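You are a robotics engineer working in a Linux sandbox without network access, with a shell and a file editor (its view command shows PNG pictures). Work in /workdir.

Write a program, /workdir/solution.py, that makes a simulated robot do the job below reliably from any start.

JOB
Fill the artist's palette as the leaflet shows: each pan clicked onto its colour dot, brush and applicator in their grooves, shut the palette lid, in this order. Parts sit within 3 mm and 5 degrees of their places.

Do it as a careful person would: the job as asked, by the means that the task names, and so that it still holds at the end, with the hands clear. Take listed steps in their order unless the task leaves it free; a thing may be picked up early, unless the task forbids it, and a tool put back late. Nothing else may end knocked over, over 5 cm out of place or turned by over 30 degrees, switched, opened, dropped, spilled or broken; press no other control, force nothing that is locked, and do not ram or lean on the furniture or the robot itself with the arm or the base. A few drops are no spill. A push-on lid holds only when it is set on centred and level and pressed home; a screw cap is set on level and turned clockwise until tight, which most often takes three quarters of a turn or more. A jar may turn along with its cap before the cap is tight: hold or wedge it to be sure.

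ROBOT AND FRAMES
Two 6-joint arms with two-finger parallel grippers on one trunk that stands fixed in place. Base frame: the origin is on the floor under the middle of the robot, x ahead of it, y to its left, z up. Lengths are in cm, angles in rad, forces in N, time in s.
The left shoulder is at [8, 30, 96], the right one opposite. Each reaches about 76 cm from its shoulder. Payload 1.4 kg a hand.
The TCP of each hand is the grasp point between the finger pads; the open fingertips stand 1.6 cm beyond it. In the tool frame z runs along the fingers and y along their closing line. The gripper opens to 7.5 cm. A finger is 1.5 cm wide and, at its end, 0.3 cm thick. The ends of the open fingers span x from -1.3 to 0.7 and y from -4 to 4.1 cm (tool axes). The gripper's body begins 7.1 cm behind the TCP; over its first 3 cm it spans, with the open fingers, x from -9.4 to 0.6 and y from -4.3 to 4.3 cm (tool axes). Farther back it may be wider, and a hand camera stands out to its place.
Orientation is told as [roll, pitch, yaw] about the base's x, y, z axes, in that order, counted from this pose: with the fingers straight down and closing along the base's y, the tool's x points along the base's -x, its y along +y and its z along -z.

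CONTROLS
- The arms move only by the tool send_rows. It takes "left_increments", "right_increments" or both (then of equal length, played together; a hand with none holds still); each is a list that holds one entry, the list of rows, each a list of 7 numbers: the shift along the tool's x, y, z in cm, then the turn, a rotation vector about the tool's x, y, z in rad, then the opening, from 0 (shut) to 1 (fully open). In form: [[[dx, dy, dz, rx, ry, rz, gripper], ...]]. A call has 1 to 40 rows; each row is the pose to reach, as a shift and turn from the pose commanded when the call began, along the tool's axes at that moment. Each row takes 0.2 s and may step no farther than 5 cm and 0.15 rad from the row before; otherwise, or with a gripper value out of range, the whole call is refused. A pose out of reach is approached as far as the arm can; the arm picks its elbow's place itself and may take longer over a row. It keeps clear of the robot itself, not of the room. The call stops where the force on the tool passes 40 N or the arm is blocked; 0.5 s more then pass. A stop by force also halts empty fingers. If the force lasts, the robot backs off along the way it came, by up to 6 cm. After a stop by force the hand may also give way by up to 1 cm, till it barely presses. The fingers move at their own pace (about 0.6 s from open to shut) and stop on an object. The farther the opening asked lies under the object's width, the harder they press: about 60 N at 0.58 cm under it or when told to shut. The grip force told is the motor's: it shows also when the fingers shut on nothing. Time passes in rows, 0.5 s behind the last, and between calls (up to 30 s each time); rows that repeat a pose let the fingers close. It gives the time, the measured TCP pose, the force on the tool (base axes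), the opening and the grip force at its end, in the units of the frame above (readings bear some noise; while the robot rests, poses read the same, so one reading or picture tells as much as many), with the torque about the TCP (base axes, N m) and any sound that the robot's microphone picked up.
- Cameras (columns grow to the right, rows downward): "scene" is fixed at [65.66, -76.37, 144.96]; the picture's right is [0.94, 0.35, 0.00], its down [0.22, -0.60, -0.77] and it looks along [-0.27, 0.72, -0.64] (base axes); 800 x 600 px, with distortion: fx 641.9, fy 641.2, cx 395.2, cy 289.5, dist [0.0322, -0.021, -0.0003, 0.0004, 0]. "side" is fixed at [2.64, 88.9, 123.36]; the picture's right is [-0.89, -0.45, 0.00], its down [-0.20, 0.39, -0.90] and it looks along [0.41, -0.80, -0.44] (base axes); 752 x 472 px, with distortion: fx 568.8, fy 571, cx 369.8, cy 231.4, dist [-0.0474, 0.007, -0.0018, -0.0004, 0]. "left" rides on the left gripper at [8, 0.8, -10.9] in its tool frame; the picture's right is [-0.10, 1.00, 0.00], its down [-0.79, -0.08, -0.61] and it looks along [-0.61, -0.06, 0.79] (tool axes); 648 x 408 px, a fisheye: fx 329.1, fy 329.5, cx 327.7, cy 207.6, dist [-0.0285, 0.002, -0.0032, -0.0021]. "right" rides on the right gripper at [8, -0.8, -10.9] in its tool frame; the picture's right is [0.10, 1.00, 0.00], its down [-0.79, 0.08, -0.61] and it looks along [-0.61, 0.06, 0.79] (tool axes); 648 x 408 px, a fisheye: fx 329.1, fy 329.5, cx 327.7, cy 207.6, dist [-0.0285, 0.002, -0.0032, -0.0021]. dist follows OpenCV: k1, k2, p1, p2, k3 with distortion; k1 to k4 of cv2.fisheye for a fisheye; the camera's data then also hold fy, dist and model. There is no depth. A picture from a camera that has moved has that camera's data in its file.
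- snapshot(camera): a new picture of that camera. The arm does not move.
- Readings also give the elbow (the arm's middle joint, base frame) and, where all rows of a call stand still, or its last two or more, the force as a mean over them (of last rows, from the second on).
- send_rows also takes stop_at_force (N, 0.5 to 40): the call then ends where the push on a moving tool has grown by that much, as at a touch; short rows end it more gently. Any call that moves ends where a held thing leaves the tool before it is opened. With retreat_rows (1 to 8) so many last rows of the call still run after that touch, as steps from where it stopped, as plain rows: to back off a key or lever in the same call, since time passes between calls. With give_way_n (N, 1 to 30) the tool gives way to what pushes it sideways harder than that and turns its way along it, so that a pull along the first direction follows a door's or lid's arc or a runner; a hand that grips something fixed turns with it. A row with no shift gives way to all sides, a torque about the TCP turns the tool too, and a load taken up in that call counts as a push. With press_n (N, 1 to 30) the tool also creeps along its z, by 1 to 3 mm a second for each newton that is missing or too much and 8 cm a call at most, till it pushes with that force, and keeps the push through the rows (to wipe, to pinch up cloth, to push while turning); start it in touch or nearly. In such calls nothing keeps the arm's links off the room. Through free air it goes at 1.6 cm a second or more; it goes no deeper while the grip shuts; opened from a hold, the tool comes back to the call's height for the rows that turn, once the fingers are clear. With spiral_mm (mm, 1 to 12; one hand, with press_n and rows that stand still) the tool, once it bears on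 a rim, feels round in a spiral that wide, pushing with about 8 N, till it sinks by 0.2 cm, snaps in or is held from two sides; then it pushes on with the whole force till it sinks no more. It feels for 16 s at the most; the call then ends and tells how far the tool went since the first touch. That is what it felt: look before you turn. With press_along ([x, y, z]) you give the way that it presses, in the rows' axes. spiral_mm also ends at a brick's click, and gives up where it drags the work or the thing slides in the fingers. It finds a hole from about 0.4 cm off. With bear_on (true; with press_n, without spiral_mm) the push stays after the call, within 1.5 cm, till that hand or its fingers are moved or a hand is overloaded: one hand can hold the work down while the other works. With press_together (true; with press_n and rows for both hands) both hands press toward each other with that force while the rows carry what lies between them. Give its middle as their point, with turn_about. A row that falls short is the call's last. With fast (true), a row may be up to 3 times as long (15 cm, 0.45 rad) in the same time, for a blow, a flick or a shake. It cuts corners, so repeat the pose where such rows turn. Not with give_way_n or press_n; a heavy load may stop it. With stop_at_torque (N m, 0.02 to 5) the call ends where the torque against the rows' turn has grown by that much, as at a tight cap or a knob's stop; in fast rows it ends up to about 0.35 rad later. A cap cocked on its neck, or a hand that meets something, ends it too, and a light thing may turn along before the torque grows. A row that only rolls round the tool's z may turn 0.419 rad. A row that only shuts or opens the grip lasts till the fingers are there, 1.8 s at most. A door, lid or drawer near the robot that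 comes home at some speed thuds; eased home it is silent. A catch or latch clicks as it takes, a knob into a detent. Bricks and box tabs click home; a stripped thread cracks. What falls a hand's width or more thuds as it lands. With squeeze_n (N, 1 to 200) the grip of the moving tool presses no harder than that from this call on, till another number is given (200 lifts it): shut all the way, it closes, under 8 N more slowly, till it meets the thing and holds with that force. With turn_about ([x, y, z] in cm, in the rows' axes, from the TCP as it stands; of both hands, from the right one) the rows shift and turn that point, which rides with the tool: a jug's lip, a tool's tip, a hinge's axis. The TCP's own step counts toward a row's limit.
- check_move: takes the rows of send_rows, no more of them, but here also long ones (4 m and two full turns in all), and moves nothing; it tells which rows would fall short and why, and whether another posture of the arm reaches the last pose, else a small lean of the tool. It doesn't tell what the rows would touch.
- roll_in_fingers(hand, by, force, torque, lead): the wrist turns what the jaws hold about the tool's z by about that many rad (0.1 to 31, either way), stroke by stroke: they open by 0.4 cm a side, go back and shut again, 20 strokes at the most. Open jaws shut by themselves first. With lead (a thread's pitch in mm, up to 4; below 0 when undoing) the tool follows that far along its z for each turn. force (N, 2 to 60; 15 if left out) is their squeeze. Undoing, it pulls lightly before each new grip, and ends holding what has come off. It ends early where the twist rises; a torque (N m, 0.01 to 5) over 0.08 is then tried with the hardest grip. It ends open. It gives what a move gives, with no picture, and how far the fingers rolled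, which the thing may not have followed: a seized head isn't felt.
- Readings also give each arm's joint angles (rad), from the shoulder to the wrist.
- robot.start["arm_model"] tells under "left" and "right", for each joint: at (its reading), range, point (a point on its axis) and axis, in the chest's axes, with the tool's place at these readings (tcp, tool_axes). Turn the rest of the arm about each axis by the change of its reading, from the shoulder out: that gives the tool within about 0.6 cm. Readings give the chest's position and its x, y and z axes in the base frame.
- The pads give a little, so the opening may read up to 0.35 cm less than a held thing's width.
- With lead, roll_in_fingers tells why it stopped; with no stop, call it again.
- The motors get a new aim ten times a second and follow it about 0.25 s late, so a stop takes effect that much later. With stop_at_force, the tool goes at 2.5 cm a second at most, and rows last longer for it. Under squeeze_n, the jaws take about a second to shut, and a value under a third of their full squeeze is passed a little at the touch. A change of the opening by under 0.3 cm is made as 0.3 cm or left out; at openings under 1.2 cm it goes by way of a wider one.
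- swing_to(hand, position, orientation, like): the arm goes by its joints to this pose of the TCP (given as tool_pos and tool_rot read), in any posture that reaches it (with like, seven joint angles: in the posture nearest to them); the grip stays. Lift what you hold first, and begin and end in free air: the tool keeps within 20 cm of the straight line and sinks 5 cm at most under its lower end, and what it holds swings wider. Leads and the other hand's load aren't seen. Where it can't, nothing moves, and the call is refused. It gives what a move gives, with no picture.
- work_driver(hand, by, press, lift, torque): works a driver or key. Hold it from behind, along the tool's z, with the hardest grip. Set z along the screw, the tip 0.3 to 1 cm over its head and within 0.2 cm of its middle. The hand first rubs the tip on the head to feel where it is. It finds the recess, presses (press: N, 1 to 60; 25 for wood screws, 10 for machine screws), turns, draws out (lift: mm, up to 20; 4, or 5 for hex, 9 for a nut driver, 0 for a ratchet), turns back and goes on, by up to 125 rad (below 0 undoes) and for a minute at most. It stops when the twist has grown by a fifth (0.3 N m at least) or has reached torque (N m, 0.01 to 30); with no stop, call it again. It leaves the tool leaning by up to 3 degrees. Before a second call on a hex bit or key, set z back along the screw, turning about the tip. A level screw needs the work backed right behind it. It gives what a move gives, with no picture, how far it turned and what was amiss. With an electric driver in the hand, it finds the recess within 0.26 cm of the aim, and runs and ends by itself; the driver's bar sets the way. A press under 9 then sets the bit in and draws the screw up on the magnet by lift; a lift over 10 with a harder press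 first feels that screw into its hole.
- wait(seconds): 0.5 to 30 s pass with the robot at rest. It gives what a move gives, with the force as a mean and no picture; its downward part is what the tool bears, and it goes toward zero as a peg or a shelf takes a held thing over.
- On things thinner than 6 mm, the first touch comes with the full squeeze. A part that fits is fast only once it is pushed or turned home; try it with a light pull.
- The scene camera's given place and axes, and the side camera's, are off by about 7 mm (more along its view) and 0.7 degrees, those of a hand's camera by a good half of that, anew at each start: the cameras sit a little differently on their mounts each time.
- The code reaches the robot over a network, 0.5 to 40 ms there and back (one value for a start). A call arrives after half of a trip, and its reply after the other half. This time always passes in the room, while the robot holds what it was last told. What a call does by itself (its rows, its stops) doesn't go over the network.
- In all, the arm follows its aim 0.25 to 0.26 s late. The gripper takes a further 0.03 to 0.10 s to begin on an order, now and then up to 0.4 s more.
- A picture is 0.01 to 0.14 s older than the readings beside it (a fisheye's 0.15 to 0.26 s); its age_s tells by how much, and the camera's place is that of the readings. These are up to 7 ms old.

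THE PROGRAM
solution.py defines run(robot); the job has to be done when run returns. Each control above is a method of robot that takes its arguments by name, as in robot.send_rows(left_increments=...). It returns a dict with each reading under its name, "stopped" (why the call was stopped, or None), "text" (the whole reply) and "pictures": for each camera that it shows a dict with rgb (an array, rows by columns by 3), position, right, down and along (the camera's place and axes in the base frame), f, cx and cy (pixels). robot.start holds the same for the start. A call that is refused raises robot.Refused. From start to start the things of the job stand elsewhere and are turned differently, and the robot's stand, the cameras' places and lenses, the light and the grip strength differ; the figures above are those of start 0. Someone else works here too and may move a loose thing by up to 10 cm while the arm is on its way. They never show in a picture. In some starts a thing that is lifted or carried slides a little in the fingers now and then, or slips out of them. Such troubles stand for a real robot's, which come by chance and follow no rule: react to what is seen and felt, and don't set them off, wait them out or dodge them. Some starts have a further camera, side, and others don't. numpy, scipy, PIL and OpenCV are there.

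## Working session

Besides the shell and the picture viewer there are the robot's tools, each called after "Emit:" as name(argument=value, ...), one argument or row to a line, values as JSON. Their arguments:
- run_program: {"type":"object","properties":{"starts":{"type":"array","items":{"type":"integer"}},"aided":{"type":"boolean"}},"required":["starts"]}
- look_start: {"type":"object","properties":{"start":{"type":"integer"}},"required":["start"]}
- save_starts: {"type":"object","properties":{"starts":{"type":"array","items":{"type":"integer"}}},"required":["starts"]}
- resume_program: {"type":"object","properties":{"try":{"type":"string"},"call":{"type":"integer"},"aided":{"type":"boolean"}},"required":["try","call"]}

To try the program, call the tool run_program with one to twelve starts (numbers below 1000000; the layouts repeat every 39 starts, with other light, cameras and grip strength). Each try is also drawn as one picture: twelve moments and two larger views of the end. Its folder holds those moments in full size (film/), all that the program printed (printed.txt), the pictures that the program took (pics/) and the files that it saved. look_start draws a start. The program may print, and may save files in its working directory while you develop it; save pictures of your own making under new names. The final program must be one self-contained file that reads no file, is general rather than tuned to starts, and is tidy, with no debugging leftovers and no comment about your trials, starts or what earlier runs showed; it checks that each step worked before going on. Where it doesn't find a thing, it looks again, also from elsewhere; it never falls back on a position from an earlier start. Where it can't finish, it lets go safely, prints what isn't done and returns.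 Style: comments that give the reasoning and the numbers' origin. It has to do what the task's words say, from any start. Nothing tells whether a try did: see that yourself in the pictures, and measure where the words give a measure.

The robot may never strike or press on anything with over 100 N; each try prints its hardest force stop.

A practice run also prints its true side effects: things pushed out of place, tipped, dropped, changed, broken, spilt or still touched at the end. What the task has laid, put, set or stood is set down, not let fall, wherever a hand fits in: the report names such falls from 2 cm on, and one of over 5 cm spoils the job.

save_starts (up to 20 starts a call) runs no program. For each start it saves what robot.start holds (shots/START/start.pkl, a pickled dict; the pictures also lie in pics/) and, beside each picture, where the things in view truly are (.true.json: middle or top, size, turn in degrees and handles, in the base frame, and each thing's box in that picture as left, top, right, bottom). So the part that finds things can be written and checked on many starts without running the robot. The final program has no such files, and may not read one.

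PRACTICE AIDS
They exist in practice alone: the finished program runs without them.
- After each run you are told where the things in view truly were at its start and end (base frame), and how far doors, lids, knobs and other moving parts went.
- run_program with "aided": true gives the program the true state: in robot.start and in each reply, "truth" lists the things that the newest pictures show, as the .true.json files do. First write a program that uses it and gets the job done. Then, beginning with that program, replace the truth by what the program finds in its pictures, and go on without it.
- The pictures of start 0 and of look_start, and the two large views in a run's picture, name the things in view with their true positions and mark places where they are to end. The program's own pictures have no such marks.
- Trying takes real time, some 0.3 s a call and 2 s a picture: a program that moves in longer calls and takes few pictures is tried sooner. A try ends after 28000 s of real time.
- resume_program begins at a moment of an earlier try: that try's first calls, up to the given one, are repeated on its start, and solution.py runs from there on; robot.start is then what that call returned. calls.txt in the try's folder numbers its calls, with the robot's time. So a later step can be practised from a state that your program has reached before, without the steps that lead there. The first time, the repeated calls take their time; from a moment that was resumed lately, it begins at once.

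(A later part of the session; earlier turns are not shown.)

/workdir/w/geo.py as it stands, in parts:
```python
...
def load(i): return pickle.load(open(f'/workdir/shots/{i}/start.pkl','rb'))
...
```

Emit:
run_program(
  starts=[84,89,105,107,88,101,80,114,91,97,78,112],
  aided=true,
)

```text
start 84: the program ran to its end; ended at 4 s after 3 calls; force stops 0; side effects: none; picture: runs/017_start84/film.png
truly, at the start (base frame, cm): palette brush middle [43.8, 36.4, 74.6], turned -128.0 degrees; shadow applicator middle [35.5, 28.9, 74.5], turned 107.0 degrees; cream eye shadow pan middle [35.4, 6.9, 74.5], turned 49.0 degrees; beige eye shadow pan middle [34.3, -7.4, 74.5], turned -168.0 degrees; orange eye shadow pan middle [50.8, 26.7, 74.5], turned 167.0 degrees; brown eye shadow pan middle [70.4, -15.9, 74.5], turned -92.0 degrees; pink eye shadow pan middle [53.2, -25.0, 74.5], turned -27.0 degrees; red eye shadow pan middle [38.4, 18.5, 74.5], turned 44.0 degrees; purple eye shadow pan middle [67.4, -23.4, 74.5], turned 82.0 degrees; black eye shadow pan middle [64.6, 12.0, 74.5], turned -104.0 degrees; yellow eye shadow pan middle [40.1, -12.7, 74.5], turned -85.0 degrees; green eye shadow pan middle [65.2, 28.7, 74.5], turned 74.0 degrees; teal eye shadow pan middle [48.8, -12.6, 74.5], turned 79.0 degrees; blue eye shadow pan middle [55.1, 44.4, 74.5], turned 38.0 degrees; pink blusher pan middle [53.6, -12.9, 74.5], turned 87.0 degrees; orange blusher pan middle [35.7, -0.1, 74.5], turned 16.0 degrees
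truly, at the end (base frame, cm): palette brush middle [43.8, 36.4, 74.6], turned -128.0 degrees; shadow applicator middle [35.5, 28.9, 74.5], turned 107.0 degrees; cream eye shadow pan middle [35.4, 6.9, 74.5], turned 49.0 degrees; beige eye shadow pan middle [34.3, -7.4, 74.5], turned -168.0 degrees; orange eye shadow pan middle [50.8, 26.7, 74.5], turned 167.0 degrees; brown eye shadow pan middle [70.4, -15.9, 74.5], turned -92.0 degrees; pink eye shadow pan middle [53.2, -25.0, 74.5], turned -27.0 degrees; red eye shadow pan middle [38.4, 18.5, 74.5], turned 44.0 degrees; purple eye shadow pan middle [67.4, -23.4, 74.5], turned 82.0 degrees; black eye shadow pan middle [64.6, 12.0, 74.5], turned -104.0 degrees; yellow eye shadow pan middle [40.1, -12.7, 74.5], turned -85.0 degrees; green eye shadow pan middle [65.2, 28.7, 74.5], turned 74.0 degrees; teal eye shadow pan middle [48.8, -12.6, 74.5], turned 79.0 degrees; blue eye shadow pan middle [55.1, 44.4, 74.5], turned 38.0 degrees; pink blusher pan middle [53.6, -12.9, 74.5], turned 87.0 degrees; orange blusher pan middle [35.7, -0.1, 74.5], turned 16.0 degrees
stopped: the right arm did not get there: row 4 (row 4: joint 4 at its end (1 is at the shoulder); short by 2.6 cm and 0.0 rad)
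Not done: the cream pan is not in its place; the beige pan is not in its place; the orange pan is not in its place; the brown pan is not in its place; the pink pan is not in its place; the red pan is not in its place; the purple pan is not in its place; the black pan is not in its place; the yellow pan is not in its place; the green pan is not in its place; the teal pan is not in its place; the blue pan is not in its place; the pink blusher is not in its place; the orange blusher is not in its place; the brown blusher is not in its place; the brush is not in its place; the applicator is not in its place; the lid is not shut

start 89: the program ran to its end; ended at 3 s after 3 calls; force stops 0; side effects: none; picture: runs/017_start89/film.png
truly, at the start (base frame, cm): palette brush middle [44.9, 40.8, 74.6], turned 8.0 degrees; shadow applicator middle [60.3, 36.9, 74.5], turned -92.0 degrees; cream eye shadow pan middle [43.3, 35.8, 74.5], turned 146.0 degrees; beige eye shadow pan middle [34.1, 1.3, 74.5], turned 56.0 degrees; orange eye shadow pan middle [56.1, 43.9, 74.5], turned -12.0 degrees; brown eye shadow pan middle [71.6, -26.5, 74.5], turned 119.0 degrees; pink eye shadow pan middle [61.0, -19.1, 74.5], turned 74.0 degrees; red eye shadow pan middle [65.3, 31.6, 74.5], turned -69.0 degrees; purple eye shadow pan middle [35.9, 9.7, 74.5], turned -132.0 degrees; black eye shadow pan middle [48.7, 53.8, 74.5], turned 86.0 degrees; yellow eye shadow pan middle [34.5, -19.7, 74.5], turned -4.0 degrees; green eye shadow pan middle [32.2, 40.8, 74.5], turned 3.0 degrees; teal eye shadow pan middle [48.1, -15.0, 74.5], turned -119.0 degrees; blue eye shadow pan middle [69.6, 18.3, 74.5], turned 5.0 degrees; pink blusher pan middle [66.3, -1.2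, 74.5], turned 0.0 degrees; orange blusher pan middle [37.9, -12.3, 74.5], turned -18.0 degrees
truly, at the end (base frame, cm): palette brush middle [44.9, 40.8, 74.6], turned 8.0 degrees; shadow applicator middle [60.3, 36.9, 74.5], turned -92.0 degrees; cream eye shadow pan middle [43.3, 35.8, 74.5], turned 146.0 degrees; beige eye shadow pan middle [34.1, 1.3, 74.5], turned 56.0 degrees; orange eye shadow pan middle [56.1, 43.9, 74.5], turned -12.0 degrees; brown eye shadow pan middle [71.6, -26.5, 74.5], turned 119.0 degrees; pink eye shadow pan middle [61.0, -19.1, 74.5], turned 74.0 degrees; red eye shadow pan middle [65.3, 31.6, 74.5], turned -69.0 degrees; purple eye shadow pan middle [35.9, 9.7, 74.5], turned -132.0 degrees; black eye shadow pan middle [48.7, 53.8, 74.5], turned 86.0 degrees; yellow eye shadow pan middle [34.5, -19.7, 74.5], turned -4.0 degrees; green eye shadow pan middle [32.2, 40.8, 74.5], turned 3.0 degrees; teal eye shadow pan middle [48.1, -15.0, 74.5], turned -119.0 degrees; blue eye shadow pan middle [69.6, 18.3, 74.5], turned 5.0 degrees; pink blusher pan middle [66.3, -1.2, 74.5], turned 0.0 degrees; orange blusher pan middle [37.9, -12.3, 74.5], turned -18.0 degrees
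stopped: the right arm did not get there: row 4 (row 4: joint 4 at its end (1 is at the shoulder); short by 2.5 cm and 0.0 rad)
Not done: the cream pan is not in its place; the beige pan is not in its place; the orange pan is not in its place; the brown pan is not in its place; the pink pan is not in its place; the red pan is not in its place; the purple pan is not in its place; the black pan is not in its place; the yellow pan is not in its place; the green pan is not in its place; the teal pan is not in its place; the blue pan is not in its place; the pink blusher is not in its place; the orange blusher is not in its place; the brown blusher is not in its place; the brush is not in its place; the applicator is not in its place; the lid is not shut

start 105: the program ran to its end; ended at 4 s after 3 calls; force stops 0; side effects: none; picture: runs/017_start105/film.png
truly, at the start (base frame, cm): palette brush middle [46.7, 50.9, 74.6], turned -144.0 degrees; shadow applicator middle [52.9, 39.6, 74.5], turned 170.0 degrees; cream eye shadow pan middle [37.1, 50.9, 74.5], turned -74.0 degrees; beige eye shadow pan middle [52.8, -15.5, 74.5], turned -82.0 degrees; orange eye shadow pan middle [55.8, 52.2, 74.5], turned -35.0 degrees; brown eye shadow pan middle [29.6, 3.5, 74.5], turned -43.0 degrees; pink eye shadow pan middle [39.3, -21.3, 74.5], turned 168.0 degrees; red eye shadow pan middle [44.8, 61.4, 74.5], turned -36.0 degrees; purple eye shadow pan middle [68.3, 8.9, 74.5], turned -105.0 degrees; black eye shadow pan middle [36.3, 41.6, 74.5], turned -31.0 degrees; yellow eye shadow pan middle [37.1, -5.1, 74.5], turned 168.0 degrees; green eye shadow pan middle [35.4, 35.2, 74.5], turned 40.0 degrees; teal eye shadow pan middle [31.5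, 18.5, 74.5], turned -74.0 degrees; blue eye shadow pan middle [54.7, 33.2, 74.5], turned -83.0 degrees; pink blusher pan middle [48.2, -5.5, 74.5], turned 125.0 degrees; orange blusher pan middle [60.4, -12.0, 74.5], turned -143.0 degrees
truly, at the end (base frame, cm): palette brush middle [46.7, 50.9, 74.6], turned -144.0 degrees; shadow applicator middle [52.9, 39.6, 74.5], turned 170.0 degrees; cream eye shadow pan middle [37.1, 50.9, 74.5], turned -74.0 degrees; beige eye shadow pan middle [52.8, -15.5, 74.5], turned -82.0 degrees; orange eye shadow pan middle [55.8, 52.2, 74.5], turned -35.0 degrees; brown eye shadow pan middle [29.6, 3.5, 74.5], turned -43.0 degrees; pink eye shadow pan middle [39.3, -21.3, 74.5], turned 168.0 degrees; red eye shadow pan middle [44.8, 61.4, 74.5], turned -36.0 degrees; purple eye shadow pan middle [68.3, 8.9, 74.5], turned -105.0 degrees; black eye shadow pan middle [36.3, 41.6, 74.5], turned -31.0 degrees; yellow eye shadow pan middle [37.1, -5.1, 74.5], turned 168.0 degrees; green eye shadow pan middle [35.4, 35.2, 74.5], turned 40.0 degrees; teal eye shadow pan middle [31.5, 18.5, 74.5], turned -74.0 degrees; blue eye shadow pan middle [54.7, 33.2, 74.5], turned -83.0 degrees; pink blusher pan middle [48.2, -5.5, 74.5], turned 125.0 degrees; orange blusher pan middle [60.4, -12.0, 74.5], turned -143.0 degrees
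stopped: the right arm did not get there: row 4 (row 4: joint 4 at its end (1 is at the shoulder); short by 2.2 cm and 0.0 rad)
Not done: the cream pan is not in its place; the beige pan is not in its place; the orange pan is not in its place; the brown pan is not in its place; the pink pan is not in its place; the red pan is not in its place; the purple pan is not in its place; the black pan is not in its place; the yellow pan is not in its place; the green pan is not in its place; the teal pan is not in its place; the blue pan is not in its place; the pink blusher is not in its place; the orange blusher is not in its place; the brown blusher is not in its place; the brush is not in its place; the applicator is not in its place; the lid is not shut

start 107: the program ran to its end; ended at 3 s after 3 calls; force stops 0; side effects: none; picture: runs/017_start107/film.png
truly, at the start (base frame, cm): palette brush middle [56.9, 34.4, 74.6], turned -69.0 degrees; shadow applicator middle [55.0, 48.8, 74.5], turned 174.0 degrees; cream eye shadow pan middle [49.9, 21.0, 74.5], turned -145.0 degrees; beige eye shadow pan middle [38.9, -29.7, 74.5], turned 24.0 degrees; orange eye shadow pan middle [63.7, 26.3, 74.5], turned -154.0 degrees; brown eye shadow pan middle [54.0, -23.7, 74.5], turned 74.0 degrees; pink eye shadow pan middle [33.4, 5.5, 74.5], turned 159.0 degrees; red eye shadow pan middle [38.0, 22.1, 74.5], turned -92.0 degrees; purple eye shadow pan middle [47.9, -19.6, 74.5], turned 104.0 degrees; black eye shadow pan middle [46.5, 34.8, 74.5], turned -149.0 degrees; yellow eye shadow pan middle [42.0, -17.5, 74.5], turned -93.0 degrees; green eye shadow pan middle [34.8, 33.4, 74.5], turned 104.0 degrees; teal eye shadow pan middle [40.3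, -23.6, 74.5], turned 6.0 degrees; blue eye shadow pan middle [45.2, 29.1, 74.5], turned -51.0 degrees; pink blusher pan middle [74.3, -11.2, 74.5], turned -160.0 degrees; orange blusher pan middle [73.5, -18.1, 74.5], turned 40.0 degrees
truly, at the end (base frame, cm): palette brush middle [56.9, 34.4, 74.6], turned -69.0 degrees; shadow applicator middle [55.0, 48.8, 74.5], turned 174.0 degrees; cream eye shadow pan middle [49.9, 21.0, 74.5], turned -145.0 degrees; beige eye shadow pan middle [38.9, -29.7, 74.5], turned 24.0 degrees; orange eye shadow pan middle [63.7, 26.3, 74.5], turned -154.0 degrees; brown eye shadow pan middle [54.0, -23.7, 74.5], turned 74.0 degrees; pink eye shadow pan middle [33.4, 5.5, 74.5], turned 159.0 degrees; red eye shadow pan middle [38.0, 22.1, 74.5], turned -92.0 degrees; purple eye shadow pan middle [47.9, -19.6, 74.5], turned 104.0 degrees; black eye shadow pan middle [46.5, 34.8, 74.5], turned -149.0 degrees; yellow eye shadow pan middle [42.0, -17.5, 74.5], turned -93.0 degrees; green eye shadow pan middle [34.8, 33.4, 74.5], turned 104.0 degrees; teal eye shadow pan middle [40.3, -23.6, 74.5], turned 6.0 degrees; blue eye shadow pan middle [45.2, 29.1, 74.5], turned -51.0 degrees; pink blusher pan middle [74.3, -11.2, 74.5], turned -160.0 degrees; orange blusher pan middle [73.5, -18.1, 74.5], turned 40.0 degrees
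stopped: the right arm did not get there: row 4 (row 4: joint 4 at its end (1 is at the shoulder); short by 2.4 cm and 0.0 rad)
Not done: the cream pan is not in its place; the beige pan is not in its place; the orange pan is not in its place; the brown pan is not in its place; the pink pan is not in its place; the red pan is not in its place; the purple pan is not in its place; the black pan is not in its place; the yellow pan is not in its place; the green pan is not in its place; the teal pan is not in its place; the blue pan is not in its place; the pink blusher is not in its place; the orange blusher is not in its place; the brown blusher is not in its place; the brush is not in its place; the applicator is not in its place; the lid is not shut

start 88: the program ran to its end; ended at 1718 s after 786 calls; force stops 0; side effects: none; picture: runs/017_start88/film.png
truly, at the start (base frame, cm): palette brush middle [51.0, 34.4, 74.6], turned 36.0 degrees; shadow applicator middle [34.7, 30.4, 74.5], turned -75.0 degrees; cream eye shadow pan middle [50.2, 26.5, 74.5], turned 175.0 degrees; beige eye shadow pan middle [35.4, -37.2, 74.5], turned -117.0 degrees; orange eye shadow pan middle [35.8, 45.6, 74.5], turned 140.0 degrees; brown eye shadow pan middle [46.5, -32.4, 74.5], turned -14.0 degrees; pink eye shadow pan middle [42.4, -18.9, 74.5], turned -142.0 degrees; red eye shadow pan middle [29.3, -12.2, 74.5], turned 140.0 degrees; purple eye shadow pan middle [66.0, -16.4, 74.5], turned -72.0 degrees; black eye shadow pan middle [28.9, 46.3, 74.5], turned 69.0 degrees; yellow eye shadow pan middle [48.3, -40.1, 74.5], turned -153.0 degrees; green eye shadow pan middle [60.7, 4.3, 74.5], turned 33.0 degrees; teal eye shadow pan middle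 [51.3, -22.1, 74.5], turned -136.0 degrees; blue eye shadow pan middle [24.6, 6.1, 74.5], turned -40.0 degrees; pink blusher pan middle [44.1, -26.7, 74.5], turned -149.0 degrees; orange blusher pan middle [33.7, -30.2, 74.5], turned 162.0 degrees
truly, at the end (base frame, cm): palette brush middle [35.1, 4.7, 75.5], turned -90.0 degrees; shadow applicator middle [35.2, -7.7, 75.4], turned 90.0 degrees; cream eye shadow pan middle [47.5, 9.9, 75.5], turned 115.0 degrees; beige eye shadow pan middle [47.6, 5.7, 75.5], turned -177.0 degrees; orange eye shadow pan middle [47.6, 1.5, 75.5], turned 68.0 degrees; brown eye shadow pan middle [47.6, -2.7, 75.5], turned 47.0 degrees; pink eye shadow pan middle [43.3, 9.9, 75.5], turned 144.0 degrees; red eye shadow pan middle [43.4, 5.7, 75.5], turned 125.0 degrees; purple eye shadow pan middle [43.4, 1.5, 75.5], turned -102.0 degrees; black eye shadow pan middle [43.4, -2.7, 75.5], turned 24.0 degrees; yellow eye shadow pan middle [39.1, 9.9, 75.5], turned -93.0 degrees; green eye shadow pan middle [39.2, 5.7, 75.5], turned -11.0 degrees; teal eye shadow pan middle [39.2, 1.5, 75.5], turned -107.0 degrees; blue eye shadow pan middle [39.2, -2.7, 75.5], turned -25.0 degrees; pink blusher pan middle [47.6, -8.6, 75.5], turned 90.0 degrees; orange blusher pan middle [43.4, -8.6, 75.5], turned -90.0 degrees
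brush: it has not gone home, and stands 0.4 cm proud
applicator: it has not gone home, and stands 0.2 cm proud
applicator: it has not gone home, and stands 0.2 cm proud
The palette is filled and shut.

start 101: the program ran to its end; ended at 3 s after 3 calls; force stops 0; side effects: none; picture: runs/017_start101/film.png
truly, at the start (base frame, cm): palette brush middle [45.7, 51.5, 74.6], turned 41.0 degrees; shadow applicator middle [27.8, 28.5, 74.5], turned 94.0 degrees; cream eye shadow pan middle [32.4, 34.4, 74.5], turned 93.0 degrees; beige eye shadow pan middle [66.6, -7.2, 74.5], turned -161.0 degrees; orange eye shadow pan middle [39.6, 35.6, 74.5], turned -78.0 degrees; brown eye shadow pan middle [52.4, -23.6, 74.5], turned 26.0 degrees; pink eye shadow pan middle [30.4, -7.4, 74.5], turned 120.0 degrees; red eye shadow pan middle [23.1, 26.8, 74.5], turned -104.0 degrees; purple eye shadow pan middle [40.0, -10.5, 74.5], turned 17.0 degrees; black eye shadow pan middle [50.0, 31.2, 74.5], turned 135.0 degrees; yellow eye shadow pan middle [26.9, -19.3, 74.5], turned -55.0 degrees; green eye shadow pan middle [49.9, 36.6, 74.5], turned 82.0 degrees; teal eye shadow pan middle [58.0, -2.7, 74.5], turned -86.0 degrees; blue eye shadow pan middle [25.6, 41.1, 74.5], turned 55.0 degrees; pink blusher pan middle [26.3, -0.9, 74.5], turned 132.0 degrees; orange blusher pan middle [64.9, 2.6, 74.5], turned -21.0 degrees
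truly, at the end (base frame, cm): palette brush middle [45.7, 51.5, 74.6], turned 41.0 degrees; shadow applicator middle [27.8, 28.5, 74.5], turned 94.0 degrees; cream eye shadow pan middle [32.4, 34.4, 74.5], turned 93.0 degrees; beige eye shadow pan middle [66.6, -7.2, 74.5], turned -161.0 degrees; orange eye shadow pan middle [39.6, 35.6, 74.5], turned -78.0 degrees; brown eye shadow pan middle [52.4, -23.6, 74.5], turned 26.0 degrees; pink eye shadow pan middle [30.4, -7.4, 74.5], turned 120.0 degrees; red eye shadow pan middle [23.1, 26.8, 74.5], turned -104.0 degrees; purple eye shadow pan middle [40.0, -10.5, 74.5], turned 17.0 degrees; black eye shadow pan middle [50.0, 31.2, 74.5], turned 135.0 degrees; yellow eye shadow pan middle [26.9, -19.3, 74.5], turned -55.0 degrees; green eye shadow pan middle [49.9, 36.6, 74.5], turned 82.0 degrees; teal eye shadow pan middle [58.0, -2.7, 74.5], turned -86.0 degrees; blue eye shadow pan middle [25.6, 41.1, 74.5], turned 55.0 degrees; pink blusher pan middle [26.3, -0.9, 74.5], turned 132.0 degrees; orange blusher pan middle [64.9, 2.6, 74.5], turned -21.0 degrees
stopped: the right arm did not get there: row 4 (row 4: joint 4 at its end (1 is at the shoulder); short by 2.1 cm and 0.0 rad)
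Not done: the cream pan is not in its place; the beige pan is not in its place; the orange pan is not in its place; the brown pan is not in its place; the pink pan is not in its place; the red pan is not in its place; the purple pan is not in its place; the black pan is not in its place; the yellow pan is not in its place; the green pan is not in its place; the teal pan is not in its place; the blue pan is not in its place; the pink blusher is not in its place; the orange blusher is not in its place; the brown blusher is not in its place; the brush is not in its place; the applicator is not in its place; the lid is not shut

start 80: the program ran to its end; ended at 2609 s after 983 calls; force stops 0; side effects: none; picture: runs/017_start80/film.png
truly, at the start (base frame, cm): palette brush middle [44.4, 32.3, 74.6], turned -173.0 degrees; shadow applicator middle [59.3, 21.1, 74.5], turned 36.0 degrees; cream eye shadow pan middle [34.4, 4.7, 74.5], turned 35.0 degrees; beige eye shadow pan middle [67.5, -18.1, 74.5], turned 178.0 degrees; orange eye shadow pan middle [42.7, 22.4, 74.5], turned 165.0 degrees; brown eye shadow pan middle [70.4, -33.4, 74.5], turned 23.0 degrees; pink eye shadow pan middle [40.0, -38.3, 74.5], turned 148.0 degrees; red eye shadow pan middle [50.5, 26.3, 74.5], turned 63.0 degrees; purple eye shadow pan middle [55.6, -29.3, 74.5], turned -13.0 degrees; black eye shadow pan middle [39.0, 38.7, 74.5], turned -177.0 degrees; yellow eye shadow pan middle [57.0, -35.9, 74.5], turned -88.0 degrees; green eye shadow pan middle [34.6, -5.5, 74.5], turned -75.0 degrees; teal eye shadow pan middle [52.0, -40.5, 74.5], turned -114.0 degrees; blue eye shadow pan middle [47.2, 14.7, 74.5], turned -104.0 degrees; pink blusher pan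 middle [35.6, -33.4, 74.5], turned 3.0 degrees; orange blusher pan middle [49.5, -50.1, 74.5], turned 44.0 degrees
truly, at the end (base frame, cm): palette brush middle [44.4, 32.3, 74.6], turned -173.0 degrees; shadow applicator middle [59.3, 21.1, 74.5], turned 36.0 degrees; cream eye shadow pan middle [57.6, 4.9, 75.5], turned 50.0 degrees; beige eye shadow pan middle [57.6, 0.7, 75.5], turned 150.0 degrees; orange eye shadow pan middle [57.6, -3.5, 75.6], turned 151.0 degrees; brown eye shadow pan middle [57.6, -7.7, 75.5], turned -56.0 degrees; pink eye shadow pan middle [53.4, 4.9, 75.5], turned -166.0 degrees; red eye shadow pan middle [53.4, 0.7, 75.5], turned 152.0 degrees; purple eye shadow pan middle [53.4, -3.5, 75.5], turned -30.0 degrees; black eye shadow pan middle [53.4, -7.7, 75.5], turned 123.0 degrees; yellow eye shadow pan middle [49.2, 4.9, 75.5], turned -73.0 degrees; green eye shadow pan middle [49.2, 0.7, 75.5], turned -63.0 degrees; teal eye shadow pan middle [49.2, -3.5, 75.5], turned -130.0 degrees; blue eye shadow pan middle [49.2, -7.7, 75.5], turned -133.0 degrees; pink blusher pan middle [57.6, -13.6, 75.5], turned -90.0 degrees; orange blusher pan middle [53.4, -13.6, 75.5], turned -90.0 degrees
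orange pan: it lies 0.9 cm off its well
orange pan: it lies out of reach
orange pan: it lies out of reach
orange pan: it lies out of reach
orange pan: it lies out of reach
orange pan: it lies out of reach
brown pan: it has not gone home, and stands 0.6 cm proud
teal pan: it has not gone home, and stands 0.4 cm proud
orange pan: it lies out of reach
orange pan: it lies out of reach
orange pan: it lies out of reach
orange pan: it lies out of reach
orange pan: it lies out of reach
orange pan: it lies out of reach
stopped: the palette is not full
Not done: the orange pan is not in its place; the brush is not in its place; the applicator is not in its place; the lid is not shut

start 114: the program ran to its end; ended at 2244 s after 1029 calls; force stops 0; side effects: none; picture: runs/017_start114/film.png
truly, at the start (base frame, cm): palette brush middle [57.3, 46.6, 74.6], turned -175.0 degrees; shadow applicator middle [46.9, 17.9, 74.5], turned -178.0 degrees; cream eye shadow pan middle [36.5, 8.9, 74.5], turned -159.0 degrees; beige eye shadow pan middle [70.3, -23.1, 74.5], turned -13.0 degrees; orange eye shadow pan middle [39.7, 30.0, 74.5], turned 7.0 degrees; brown eye shadow pan middle [32.7, -20.3, 74.5], turned 116.0 degrees; pink eye shadow pan middle [44.8, -43.7, 74.5], turned -106.0 degrees; red eye shadow pan middle [60.7, 24.9, 74.5], turned -108.0 degrees; purple eye shadow pan middle [66.3, -11.6, 74.5], turned -113.0 degrees; black eye shadow pan middle [50.4, 23.6, 74.5], turned 17.0 degrees; yellow eye shadow pan middle [51.3, -24.2, 74.5], turned -63.0 degrees; green eye shadow pan middle [37.0, 18.7, 74.5], turned 20.0 degrees; teal eye shadow pan middle [36.4, -13.7, 74.5], turned -82.0 degrees; blue eye shadow pan middle [35.9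, 1.9, 74.5], turned 1.0 degrees; pink blusher pan middle [44.3, -25.2, 74.5], turned 84.0 degrees; orange blusher pan middle [54.3, -30.4, 74.5], turned 30.0 degrees
truly, at the end (base frame, cm): palette brush middle [45.1, 4.7, 75.5], turned -90.0 degrees; shadow applicator middle [46.9, 17.9, 74.5], turned -178.0 degrees; cream eye shadow pan middle [57.6, 9.9, 75.5], turned -37.0 degrees; beige eye shadow pan middle [57.6, 5.7, 75.5], turned -2.0 degrees; orange eye shadow pan middle [57.6, 1.5, 75.5], turned -23.0 degrees; brown eye shadow pan middle [57.6, -2.7, 75.5], turned 131.0 degrees; pink eye shadow pan middle [53.4, 9.9, 75.5], turned -33.0 degrees; red eye shadow pan middle [53.4, 5.7, 75.5], turned -136.0 degrees; purple eye shadow pan middle [53.4, 1.5, 75.5], turned 128.0 degrees; black eye shadow pan middle [53.4, -2.7, 75.5], turned 3.0 degrees; yellow eye shadow pan middle [49.2, 9.9, 75.5], turned -78.0 degrees; green eye shadow pan middle [49.2, 5.7, 75.5], turned -26.0 degrees; teal eye shadow pan middle [49.2, 1.5, 75.5], turned 37.0 degrees; blue eye shadow pan middle [49.2, -2.7, 75.5], turned 77.0 degrees; pink blusher pan middle [57.6, -8.6, 75.5], turned -90.0 degrees; orange blusher pan middle [53.4, -8.6, 75.5], turned -91.0 degrees
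beige pan: the right arm did not get there: stopped in row 10 (right hand): the arm was blocked (hand on something outside); the commanded pose is now the measured one
beige pan: the fingers are 0.0 cm apart, not 2.6
beige pan: the left arm did not get there: row 1 (row 1: the arm is stretched; short by 0.3 cm and 0.0 rad)
yellow pan: it lies 0.8 cm off its well
brown blusher: it has not gone home, and stands 0.5 cm proud
brown blusher: it has not gone home, and stands 0.6 cm proud
brown blusher: it has not gone home, and stands 0.5 cm proud
brush: it has not gone home, and stands 0.2 cm proud
brush: the fingers are 0.0 cm apart, not 1.2
brush: the fingers are 0.0 cm apart, not 1.2
brush: the fingers are 0.0 cm apart, not 1.2
brush: the fingers are 0.0 cm apart, not 1.2
brush: the fingers are 0.0 cm apart, not 1.2
stopped: the palette is not full
Not done: the brush is not in its place; the applicator is not in its place; the lid is not shut

start 91: the program ran to its end; ended at 544 s after 467 calls; force stops 0; side effects: none; picture: runs/017_start91/film.png
truly, at the start (base frame, cm): palette brush middle [30.4, 36.8, 74.6], turned -39.0 degrees; shadow applicator middle [22.1, 21.1, 74.5], turned -144.0 degrees; cream eye shadow pan middle [18.6, 10.5, 74.5], turned -97.0 degrees; beige eye shadow pan middle [23.3, -31.0, 74.5], turned -123.0 degrees; orange eye shadow pan middle [21.7, -11.7, 74.5], turned -34.0 degrees; brown eye shadow pan middle [31.4, -26.8, 74.5], turned -160.0 degrees; pink eye shadow pan middle [21.3, -36.0, 74.5], turned -70.0 degrees; red eye shadow pan middle [38.8, 14.4, 74.5], turned -34.0 degrees; purple eye shadow pan middle [47.0, -40.9, 74.5], turned 13.0 degrees; black eye shadow pan middle [28.4, 22.1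, 74.5], turned 4.0 degrees; yellow eye shadow pan middle [49.1, -48.0, 74.5], turned -156.0 degrees; green eye shadow pan middle [19.2, 1.1, 74.5], turned -56.0 degrees; teal eye shadow pan middle [21.2, -22.3, 74.5], turned 113.0 degrees; blue eye shadow pan middle [25.5, 27.5, 74.5], turned 78.0 degrees; pink blusher pan middle [29.5, -35.2, 74.5], turned -122.0 degrees; orange blusher pan middle [27.0, -52.7, 74.5], turned -49.0 degrees
truly, at the end (base frame, cm): palette brush middle [30.4, 36.8, 74.6], turned -39.0 degrees; shadow applicator middle [22.1, 21.1, 74.5], turned -144.0 degrees; cream eye shadow pan middle [18.6, 10.5, 74.5], turned -97.0 degrees; beige eye shadow pan middle [23.3, -31.0, 74.5], turned -123.0 degrees; orange eye shadow pan middle [21.7, -11.7, 74.5], turned -34.0 degrees; brown eye shadow pan middle [31.4, -26.8, 74.5], turned -160.0 degrees; pink eye shadow pan middle [21.3, -36.0, 74.5], turned -70.0 degrees; red eye shadow pan middle [38.8, 14.4, 74.5], turned -34.0 degrees; purple eye shadow pan middle [47.0, -40.9, 74.5], turned 13.0 degrees; black eye shadow pan middle [28.4, 22.1, 74.5], turned 4.0 degrees; yellow eye shadow pan middle [49.1, -48.0, 74.5], turned -156.0 degrees; green eye shadow pan middle [19.2, 1.1, 74.5], turned -56.0 degrees; teal eye shadow pan middle [21.2, -22.3, 74.5], turned 113.0 degrees; blue eye shadow pan middle [25.5, 27.5, 74.5], turned 78.0 degrees; pink blusher pan middle [29.5, -35.2, 74.5], turned -122.0 degrees; orange blusher pan middle [27.0, -52.7, 74.5], turned -49.0 degrees
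hort by 0.4 cm and 0.087 rad)
orange blusher: the left arm did not get there: row 1 (row 1: the arm would meet the robot's body; short by 0.3 cm and 0.087 rad)
orange blusher: the left arm did not get there: row 1 (row 1: the arm would meet the robot's body; short by 0.3 cm and 0.087 rad)
orange blusher: the left arm did not get there: row 1 (row 1: the arm would meet the robot's body; short by 0.3 cm and 0.087 rad)
orange blusher: the left arm did not get there: row 1 (row 1: the arm would meet the robot's body; short by 0.3 cm and 0.087 rad)
orange blusher: the left arm did not get there: row 1 (row 1: the arm would meet the robot's body; short by 0.3 cm and 0.087 rad)
brown blusher: the left arm did not get there: row 1 (row 1: the arm would meet the robot's body; short by 0.3 cm and 0.087 rad)
brown blusher: the left arm did not get there: row 1 (row 1: the arm would meet the robot's body; short by 0.3 cm and 0.087 rad)
brown blusher: the left arm did not get there: row 1 (row 1: the arm would meet the robot's body; short by 0.3 cm and 0.087 rad)
brown blusher: the left arm did not get there: row 1 (row 1: the arm would meet the robot's body; short by 0.3 cm and 0.087 rad)
brown blusher: the left arm did not get there: row 1 (row 1: the arm would meet the robot's body; short by 0.2 cm and 0.087 rad)
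brown blusher: the left arm did not get there: row 1 (row 1: the arm would meet the robot's body; short by 0.3 cm and 0.087 rad)
stopped: the palette is not full
withdrawing: the left arm did not get there: row 1 (row 1: the arm would meet the robot's body; short by 0.3 cm and 0.087 rad)
withdrawing: the left arm did not get there: row 1 (row 1: the arm would meet the robot's body; short by 0.3 cm and 0.087 rad)
withdrawing: the left arm did not get there: row 1 (row 1: the arm would meet the robot's body; short by 0.3 cm and 0.087 rad)
Not done: the cream pan is not in its place; the beige pan is not in its place; the orange pan is not in its place; the brown pan is not in its place; the pink pan is not in its place; the red pan is not in its place; the purple pan is not in its place; the black pan is not in its place; the yellow pan is not in its place; the green pan is not in its place; the teal pan is not in its place; the blue pan is not in its place; the pink blusher is not in its place; the orange blusher is not in its place; the brown blusher is not in its place; the brush is not in its place; the applicator is not in its place; the lid is not shut

start 97: the program ran to its end; ended at 4 s after 3 calls; force stops 0; side effects: none; picture: runs/017_start97/film.png
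truly, at the start (base frame, cm): palette brush middle [57.3, 50.6, 74.6], turned -159.0 degrees; shadow applicator middle [64.7, 24.4, 74.5], turned 101.0 degrees; cream eye shadow pan middle [42.4, 44.7, 74.5], turned 51.0 degrees; beige eye shadow pan middle [47.4, -22.4, 74.5], turned 34.0 degrees; orange eye shadow pan middle [51.6, 32.8, 74.5], turned 159.0 degrees; brown eye shadow pan middle [47.5, -35.6, 74.5], turned 26.0 degrees; pink eye shadow pan middle [46.8, 23.8, 74.5], turned -145.0 degrees; red eye shadow pan middle [38.7, 35.9, 74.5], turned 52.0 degrees; purple eye shadow pan middle [54.2, -30.2, 74.5], turned 131.0 degrees; black eye shadow pan middle [57.2, 26.5, 74.5], turned 127.0 degrees; yellow eye shadow pan middle [71.2, -14.9, 74.5], turned 158.0 degrees; green eye shadow pan middle [34.8, 25.5, 74.5], turned -113.0 degrees; teal eye shadow pan middle [41.4, -27.6, 74.5], turned 130.0 degrees; blue eye shadow pan middle [64.1, 34.9, 74.5], turned -3.0 degrees; pink blusher pan middle [54.5, -21.0, 74.5], turned -162.0 degrees; orange blusher pan middle [43.5, -16.5, 74.5], turned 93.0 degrees
truly, at the end (base frame, cm): palette brush middle [57.3, 50.6, 74.6], turned -159.0 degrees; shadow applicator middle [64.7, 24.4, 74.5], turned 101.0 degrees; cream eye shadow pan middle [42.4, 44.7, 74.5], turned 51.0 degrees; beige eye shadow pan middle [47.4, -22.4, 74.5], turned 34.0 degrees; orange eye shadow pan middle [51.6, 32.8, 74.5], turned 159.0 degrees; brown eye shadow pan middle [47.5, -35.6, 74.5], turned 26.0 degrees; pink eye shadow pan middle [46.8, 23.8, 74.5], turned -145.0 degrees; red eye shadow pan middle [38.7, 35.9, 74.5], turned 52.0 degrees; purple eye shadow pan middle [54.2, -30.2, 74.5], turned 131.0 degrees; black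 eye shadow pan middle [57.2, 26.5, 74.5], turned 127.0 degrees; yellow eye shadow pan middle [71.2, -14.9, 74.5], turned 158.0 degrees; green eye shadow pan middle [34.8, 25.5, 74.5], turned -113.0 degrees; teal eye shadow pan middle [41.4, -27.6, 74.5], turned 130.0 degrees; blue eye shadow pan middle [64.1, 34.9, 74.5], turned -3.0 degrees; pink blusher pan middle [54.5, -21.0, 74.5], turned -162.0 degrees; orange blusher pan middle [43.5, -16.5, 74.5], turned 93.0 degrees
stopped: the right arm did not get there: row 4 (row 4: joint 4 at its end (1 is at the shoulder); short by 2.2 cm and 0.0 rad)
Not done: the cream pan is not in its place; the beige pan is not in its place; the orange pan is not in its place; the brown pan is not in its place; the pink pan is not in its place; the red pan is not in its place; the purple pan is not in its place; the black pan is not in its place; the yellow pan is not in its place; the green pan is not in its place; the teal pan is not in its place; the blue pan is not in its place; the pink blusher is not in its place; the orange blusher is not in its place; the brown blusher is not in its place; the brush is not in its place; the applicator is not in its place; the lid is not shut

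start 78: the program ran to its end; ended at 1 s after 1 calls; force stops 0; side effects: none; picture: runs/017_start78/film.png
truly, at the start (base frame, cm): palette brush middle [47.9, 39.2, 74.6], turned 166.0 degrees; shadow applicator middle [25.7, 26.2, 74.5], turned -30.0 degrees; cream eye shadow pan middle [54.8, 21.8, 74.5], turned 30.0 degrees; beige eye shadow pan middle [44.7, -24.5, 74.5], turned -179.0 degrees; orange eye shadow pan middle [36.1, 46.2, 74.5], turned -142.0 degrees; brown eye shadow pan middle [44.2, -18.0, 74.5], turned -25.0 degrees; pink eye shadow pan middle [27.8, -4.7, 74.5], turned -124.0 degrees; red eye shadow pan middle [47.8, 31.6, 74.5], turned -156.0 degrees; purple eye shadow pan middle [35.1, -23.2, 74.5], turned 54.0 degrees; black eye shadow pan middle [44.2, 24.3, 74.5], turned 49.0 degrees; yellow eye shadow pan middle [38.2, -14.1, 74.5], turned -132.0 degrees; green eye shadow pan middle [34.6, 37.9, 74.5], turned -54.0 degrees; teal eye shadow pan middle [68.5, -14.7, 74.5], turned -40.0 degrees; blue eye shadow pan middle [25.2, 18.4, 74.5], turned 97.0 degrees; pink blusher pan middle [42.5, -34.2, 74.5], turned 136.0 degrees; orange blusher pan middle [37.7, -41.5, 74.5], turned -16.0 degrees
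truly, at the end (base frame, cm): palette brush middle [47.9, 39.2, 74.6], turned 166.0 degrees; shadow applicator middle [25.7, 26.2, 74.5], turned -30.0 degrees; cream eye shadow pan middle [54.8, 21.8, 74.5], turned 30.0 degrees; beige eye shadow pan middle [44.7, -24.5, 74.5], turned -179.0 degrees; orange eye shadow pan middle [36.1, 46.2, 74.5], turned -142.0 degrees; brown eye shadow pan middle [44.2, -18.0, 74.5], turned -25.0 degrees; pink eye shadow pan middle [27.8, -4.7, 74.5], turned -124.0 degrees; red eye shadow pan middle [47.8, 31.6, 74.5], turned -156.0 degrees; purple eye shadow pan middle [35.1, -23.2, 74.5], turned 54.0 degrees; black eye shadow pan middle [44.2, 24.3, 74.5], turned 49.0 degrees; yellow eye shadow pan middle [38.2, -14.1, 74.5], turned -132.0 degrees; green eye shadow pan middle [34.6, 37.9, 74.5], turned -54.0 degrees; teal eye shadow pan middle [68.5, -14.7, 74.5], turned -40.0 degrees; blue eye shadow pan middle [25.2, 18.4, 74.5], turned 97.0 degrees; pink blusher pan middle [42.5, -34.2, 74.5], turned 136.0 degrees; orange blusher pan middle [37.7, -41.5, 74.5], turned -16.0 degrees
stopped: the left arm did not get there: row 4 (row 4: joint 4 at its end (1 is at the shoulder); short by 2.2 cm and 0.0 rad)
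Not done: the cream pan is not in its place; the beige pan is not in its place; the orange pan is not in its place; the brown pan is not in its place; the pink pan is not in its place; the red pan is not in its place; the purple pan is not in its place; the black pan is not in its place; the yellow pan is not in its place; the green pan is not in its place; the teal pan is not in its place; the blue pan is not in its place; the pink blusher is not in its place; the orange blusher is not in its place; the brown blusher is not in its place; the brush is not in its place; the applicator is not in its place; the lid is not shut

start 112: the program ran to its end; ended at 4 s after 3 calls; force stops 0; side effects: none; picture: runs/017_start112/film.png
truly, at the start (base frame, cm): palette brush middle [39.2, 41.3, 74.6], turned 172.0 degrees; shadow applicator middle [37.5, 32.2, 74.5], turned -13.0 degrees; cream eye shadow pan middle [38.5, 46.9, 74.5], turned -81.0 degrees; beige eye shadow pan middle [48.6, -20.4, 74.5], turned -83.0 degrees; orange eye shadow pan middle [23.3, 48.9, 74.5], turned -57.0 degrees; brown eye shadow pan middle [47.5, -35.9, 74.5], turned -161.0 degrees; pink eye shadow pan middle [66.5, -21.1, 74.5], turned 130.0 degrees; red eye shadow pan middle [49.2, 50.3, 74.5], turned -131.0 degrees; purple eye shadow pan middle [63.4, 4.3, 74.5], turned -109.0 degrees; black eye shadow pan middle [53.1, 29.3, 74.5], turned 166.0 degrees; yellow eye shadow pan middle [38.2, -11.7, 74.5], turned 49.0 degrees; green eye shadow pan middle [26.9, 31.5, 74.5], turned 88.0 degrees; teal eye shadow pan middle [41.9, -34.3, 74.5], turned -65.0 degrees; blue eye shadow pan middle [26.6, 0.4, 74.5], turned -144.0 degrees; pink blusher pan middle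 [31.1, -22.4, 74.5], turned 91.0 degrees; orange blusher pan middle [25.6, -22.4, 74.5], turned -103.0 degrees
truly, at the end (base frame, cm): palette brush middle [39.2, 41.3, 74.6], turned 172.0 degrees; shadow applicator middle [37.5, 32.2, 74.5], turned -13.0 degrees; cream eye shadow pan middle [38.5, 46.9, 74.5], turned -81.0 degrees; beige eye shadow pan middle [48.6, -20.4, 74.5], turned -83.0 degrees; orange eye shadow pan middle [23.3, 48.9, 74.5], turned -57.0 degrees; brown eye shadow pan middle [47.5, -35.9, 74.5], turned -161.0 degrees; pink eye shadow pan middle [66.5, -21.1, 74.5], turned 130.0 degrees; red eye shadow pan middle [49.2, 50.3, 74.5], turned -131.0 degrees; purple eye shadow pan middle [63.4, 4.3, 74.5], turned -109.0 degrees; black eye shadow pan middle [53.1, 29.3, 74.5], turned 166.0 degrees; yellow eye shadow pan middle [38.2, -11.7, 74.5], turned 49.0 degrees; green eye shadow pan middle [26.9, 31.5, 74.5], turned 88.0 degrees; teal eye shadow pan middle [41.9, -34.3, 74.5], turned -65.0 degrees; blue eye shadow pan middle [26.6, 0.4, 74.5], turned -144.0 degrees; pink blusher pan middle [31.1, -22.4, 74.5], turned 91.0 degrees; orange blusher pan middle [25.6, -22.4, 74.5], turned -103.0 degrees
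stopped: the right arm did not get there: row 4 (row 4: joint 4 at its end (1 is at the shoulder); short by 2.6 cm and 0.0 rad)
Not done: the cream pan is not in its place; the beige pan is not in its place; the orange pan is not in its place; the brown pan is not in its place; the pink pan is not in its place; the red pan is not in its place; the purple pan is not in its place; the black pan is not in its place; the yellow pan is not in its place; the green pan is not in its place; the teal pan is not in its place; the blue pan is not in its place; the pink blusher is not in its place; the orange blusher is not in its place; the brown blusher is not in its place; the brush is not in its place; the applicator is not in its place; the lid is not shut
```

```bash
cd /workdir; grep -v "^~" runs/017_start80/dev.txt | grep -v -E "^  cal|^model|resid" | cut -c1-200 | head -70
```

```text
palette score 0.78
origin [53.4   3.65 75.4 ]
  share 0.28, searching
  share 0.22, searching
  share 0.16, searching
leaflet [ 0.61 12.5  -2.22]
search: missing [('brown pan', True), ('black pan', True), ('orange blusher', True), ('brush', True)] unseen 218
search: missing [('black pan', True), ('brush', True)] unseen 255
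search: missing [] unseen 191
parts off: 
cream pan: left [-19.  -0.] tilt 21 skew 0.00 to home t=201
  align 0 err [ 0.16 -0.08  0.   -0.  ] share 0.10 inhand [0. 0. 0. 0.] model [-0.08 -0.    0.02  0.  ] [vs truth [-0.11 -0.07  0.05] tilt 0]
  align 1 err [ 0.01 -0.02 -0.15 -0.  ] share 0.07 inhand [0. 0. 0. 0.] model [-0.07  0.01  0.04  0.  ] [vs truth [-0.06 -0.03  0.  ] tilt 0]
lid 130 to 82: right [ 17.73 -20.02  11.68   1.07   1.45   0.26]
  clasp 84.5 score 0.58
beige pan: right [ 14. -23.] tilt 45 skew 0.00 to [-18.89  15.18] t=283
lid 85 to 130: right [  6.53 -19.98  15.62   1.1    1.44   0.15]
  clasp 129.8 score 0.40
beige pan: right [-19.  15.] tilt 27 skew 0.00 to home t=336
  spot: beige pan not there
search: missing [('beige pan', False)] unseen 32
search: missing [] unseen 17
parts off: 
beige pan: right [-20.   6.] tilt 27 skew 0.00 to home t=354
  align 0 err [-0.09 -0.   -0.06  0.  ] share 0.30 inhand [0.12 0.06 0.   0.  ] model [-0.02 -0.08  0.03  0.  ] [vs truth [-0.16 -0.05  0.01] tilt 0]
  align 1 err [-0.06 -0.05  0.04 -0.  ] share 0.30 inhand [ 0.11 -0.01 -0.    0.  ] model [-0.05 -0.04  0.03  0.  ] [vs truth [0.01 0.   0.01] tilt 0]
  align 2 err [-0.19 -0.03 -0.54 -0.  ] share 0.30 inhand [ 0.02 -0.04 -0.    0.  ] model [-0.05 -0.03  0.05 -0.  ] [vs truth [ 0.04 -0.02 -0.01] tilt 0]
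  align 3 err [0.1  0.02 0.3  0.  ] share 0.27 inhand [0. 0. 0. 0.] model [-0.   -0.06  0.03 -0.  ] [vs truth [0.05 0.03 0.05] tilt 1]
  push 16 heard snap proud 0.26
orange pan: left [-10.  17.] tilt 30 skew 0.00 to home t=266
  align 0 err [ 0.13  0.11 -0.06 -0.  ] share 0.37 inhand [ 0.05 -0.02 -0.03  0.  ] model [-0.03 -0.01  0.03  0.  ] [vs truth [ 0.02 -0.06  0.01] tilt 0]
  share 0.52, searching
  released after 3: err [ 0.7  -0.53  0.   -0.  ] share 0.83 [vs truth [ 0.65 -0.58 -0.04] tilt 0]
SETBACK orange pan: it lies 0.9 cm off its well
orange pan: right [ 5. -9.] tilt 27 skew 0.00 to [-18.74 -19.93] t=434
  spot: orange pan not there
search: missing [] unseen 45
parts off: 
SETBACK orange pan: it lies out of reach
SETBACK orange pan: it lies out of reach
SETBACK orange pan: it lies out of reach
SETBACK orange pan: it lies out of reach
SETBACK orange pan: it lies out of reach
brown pan: right [ 17. -38.] tilt 36 skew 0.00 to home t=658
  spot: brown pan not there
search: missing [('brown pan', False)] unseen 44
search: missing [] unseen 24
parts off: 
brown pan: right [ 17. -38.] tilt 36 skew 0.00 to home t=673
  align 0 err [0.25 0.08 0.24 0.  ] share 0.37 inhand [-0.07  0.03 -0.02  0.  ] model [-0.06 -0.02  0.03  0.  ] [vs truth [-0.3  -0.13  0.01] tilt 1]
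  align 1 err [-0.08  0.15  0.03  0.  ] share 0.37 inhand [ 0.02 -0.06  0.    0.  ] model [-0.01 -0.08  0.05 -0.  ] [vs truth [-0.27 -0.2   0.02] tilt 0]
  align 2 err [ 0.02 -0.   -0.03  0.  ] share 0.30 inhand [ 0.01  0.01 -0.    0.  ] model [ 0.02 -0.04  0.19 -0.  ] [vs truth [-0.27 -0.15  0.08] tilt 0]
  released after 3: err [0.15 0.15 0.   0.  ] share 0.20 [vs truth [-0.2  -0.1  -0.35] tilt 22]
  push 16 heard  proud 0.55
  push 23 heard  proud 0.59
SETBACK brown pan: it has not gone home, and stands 0.6 cm proud
brown pan: right [  5. -12.] tilt 21 skew 0.00 to [-18.76 -19.86] t=744
  spot: brown pan not there
search: missing [('brown pan', False)] unseen 44
search: missing [('brown pan', False)] unseen 28
search: missing [('brown pan', False)] unseen 20
search: missing [] unseen 16
parts off: 
brown pan: right [  5. -12.] tilt 18 skew 0.00 to [-18.8 -20.2] t=778
  spot: brown pan not there
search: missing [('brown pan', False)] unseen 42
search: missing [] unseen 26
parts off: 
brown pan: right [  5. -12.] tilt 18 skew 0.00 to [-18.71 -20.  ] t=794
  spot: brown pan not there
```

```bash
cd /workdir; grep -v "^~" runs/017_start91/dev.txt | cut -c1-260 | head -40 | tail -22; head -12 runs/017_start84/calls.txt | cut -c1-300; python - <<'E'
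import pickle
for s in (0,6,11,13,19,27):
    d=pickle.load(open(f'/workdir/shots/{s}/start.pkl','rb')); print(s,d['left_tool_pos'],d['right_tool_pos'])
E
```

```text
  cal right [-15.4   10.48  18.43   0.11   0.37   0.  ] off [-0.31  0.55 -0.31] [-1.62 -0.07 -0.04]
  cal right [-14.34 -21.85  12.34   0.06   0.65   0.  ] off [-0.13  0.36 -0.31] [ 0.04 -0.29  0.24]
  cal right [-16.3   -6.96  19.67  -0.51   0.46   0.  ] off [ 0.13 -0.07 -0.19] [ 0.04 -0.44  0.06]
  cal right [-15.06 -24.96   8.17  -1.05  -0.32   0.  ] off [-0.06  0.08  0.02] [-0.16 -0.   -0.07]
  cal right [-16.02 -26.13  14.05   1.9    0.62   0.  ] off [-0.03  0.03  0.15] [-0.11 -0.18 -0.09]
  cal right [-24.74 -19.86  19.8    1.99  -0.2    0.  ] off [-0.07  0.04  0.05] [ 0.02 -0.26  0.02]
  cal right [ 14.94 -25.62  12.28   0.97   0.23   0.  ] off [-0.04  0.07  0.04] [-0.05 -0.15 -0.13]
  cal right [ -5.46 -33.15  11.41  -0.55  -0.32   0.  ] off [-0.01  0.04 -0.01] [-0.1   0.   -0.01]
  cal right [-6.2  -6.95 14.2  -0.43 -0.26  0.  ] off [ 0.02  0.01 -0.04] [ 0.01 -0.09 -0.02]
model right off [-0.07  0.31 -0.38  1.22  0.49 -2.44] base [ 0.18  0.19 -0.37] lean [ 0.11 -1.04] mount [ 0.7  -0.05 -0.54] [ 0.47 -0.08 -0.2 ] sag [ 0.06 -0.01  0.84  1.68]
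   resid tip [0.03 0.04 0.07] rot [0.07 0.11 0.1 ] tips [ 0.09 -1.21 -0.85 -0.96]
leaflet [ 0.68 15.5  -2.22]
search: missing [('purple pan', True), ('yellow pan', True)] unseen 202
search: missing [] unseen 163
parts off: 
cream pan: left [-20.   6.] tilt -18 skew 0.00 to home t=90
  spot: cream pan not there
search: missing [('cream pan', False)] unseen 38
search: missing [] unseen 17
parts off: red pan [vs truth [-0.34 -0.16  0.05] tilt 0]
cream pan: right [-20.   6.] tilt -15 skew 0.00 to home t=195
  spot: cream pan not there
1 0.8 s send_rows
2 2.5 s swing_to
3 3.8 s send_rows
0 [30.65, 30.02, 103.27] [25.96, -46.1, 103.27]
6 [23.85, 13.47, 103.33] [39.33, -29.95, 88.39]
11 [27.06, 20.07, 103.32] [39.54, -30.05, 88.4]
13 [30.62, 29.99, 103.28] [28.08, -27.75, 103.33]
19 [24.31, 48.1, 103.08] [39.76, -29.98, 88.37]
27 [28.11, 18.02, 103.27] [39.76, -30.11, 88.36]
```

```bash
cd /workdir; cat w/q1.py; grep -n -E "picture|spot|released|align|SETBACK|pan:" runs/017_start80/dev.txt | sed -n '22,100p' | cut -c1-70 | paste - - - | column -t -s$'\t' | cut -c1-220; sed -n '/cream pan: left/,$p' runs/017_start91/dev.txt | grep -v "^~  settle" | head -40 | cut -c1-200
```

```text
from off import *
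ims=[];lab=[]
for a in sys.argv[1:]:
    r,k=a.split(':'); D=loadrun(r); ims.append(runview(D,int(k))[1].rgb[...,::-1].clip(0,255).astype(np.uint8)); lab.append(a)
mont(ims,min(3,len(ims)),labels=lab)
cream pan: left [-20.   6.] tilt -18 skew 0.00 to home t=90
~  picture 21 t=202 real=137
  spot: cream pan not there
search: missing [('cream pan', False)] unseen 38
~  picture 22 t=210 real=144
search: missing [] unseen 17
~parts: cream pan [-20.    5.6]; beige pan [-15.  -35.8]; orange pan [-16.8 -16.3]; brown pan [ -6.9 -31.6]; pink pan [-17.  -40.8]; red pan [0.2 9.5]; purple pan [  8.7 -45.7]; black pan [-9.8 17.4];
parts off: red pan [vs truth [-0.34 -0.16  0.05] tilt 0]
cream pan: right [-20.   6.] tilt -15 skew 0.00 to home t=195
~  picture 23 t=225 real=152
  spot: cream pan not there
search: missing [('cream pan', False)] unseen 37
~  picture 24 t=233 real=160
search: missing [] unseen 18
~parts: cream pan [-19.7   5.7]; beige pan [-15.  -35.7]; orange pan [-16.8 -16.3]; brown pan [ -6.9 -31.5]; pink pan [-17.  -40.8]; red pan [0.6 9.6]; purple pan [  8.7 -45.7]; black pan [-9.8 17.5];
parts off: applicator [vs truth [ 0.91  0.64 -0.02] a0.4 tilt 0]
cream pan: left [-20.   6.] tilt -18 skew 0.00 to home t=215
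~  picture 25 t=246 real=168
  spot: cream pan not there
search: missing [('cream pan', False)] unseen 38
~  picture 26 t=254 real=175
search: missing [] unseen 17
~parts: cream pan [-19.9   5.7]; beige pan [-15.  -35.7]; orange pan [-16.7 -16.4]; brown pan [ -6.9 -31.5]; pink pan [-17.  -40.8]; red pan [0.2 9.6]; purple pan [  8.7 -45.7]; black pan [-10.1  17.4
parts off: 
cream pan: right [-20.   6.] tilt -15 skew 0.00 to home t=239
~  picture 27 t=267 real=183
  spot: cream pan not there
search: missing [('cream pan', False)] unseen 37
~  picture 28 t=276 real=190
search: missing [] unseen 17
~parts: cream pan [-19.7   5.7]; beige pan [-15.  -35.7]; orange pan [-16.7 -16.4]; brown pan [ -6.9 -31.7]; pink pan [-17.  -40.8]; red pan [0.2 9.6]; purple pan [  8.7 -45.7]; black pan [-10.   17.5
parts off: 
cream pan: left [-20.   6.] tilt -18 skew 0.00 to home t=258
SETBACK cream pan: the left arm did not get there: row 9 (row 9: the arm would meet the robot's body; short by 1.0 cm and 0.017 rad)
SETBACK cream pan: the left arm did not get there: row 1 (row 1: the arm would meet the robot's body; short by 0.3 cm and 0.07 rad)
SETBACK cream pan: the left arm did not get there: row 1 (row 1: the arm would meet the robot's body; short by 0.3 cm and 0.087 rad)
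SETBACK cream pan: the left arm did not get there: row 1 (row 1: the arm would meet the robot's body; short by 0.3 cm and 0.087 rad)
SETBACK cream pan: the left arm did not get there: row 1 (row 1: the arm would meet the robot's body; short by 0.3 cm and 0.087 rad)
SETBACK cream pan: the left arm did not get there: row 1 (row 1: the arm would meet the robot's body; short by 0.2 cm and 0.087 rad)
SETBACK beige pan: the left arm did not get there: row 1 (row 1: the arm would meet the robot's body; short by 0.3 cm and 0.087 rad)bash: column: command not found
```

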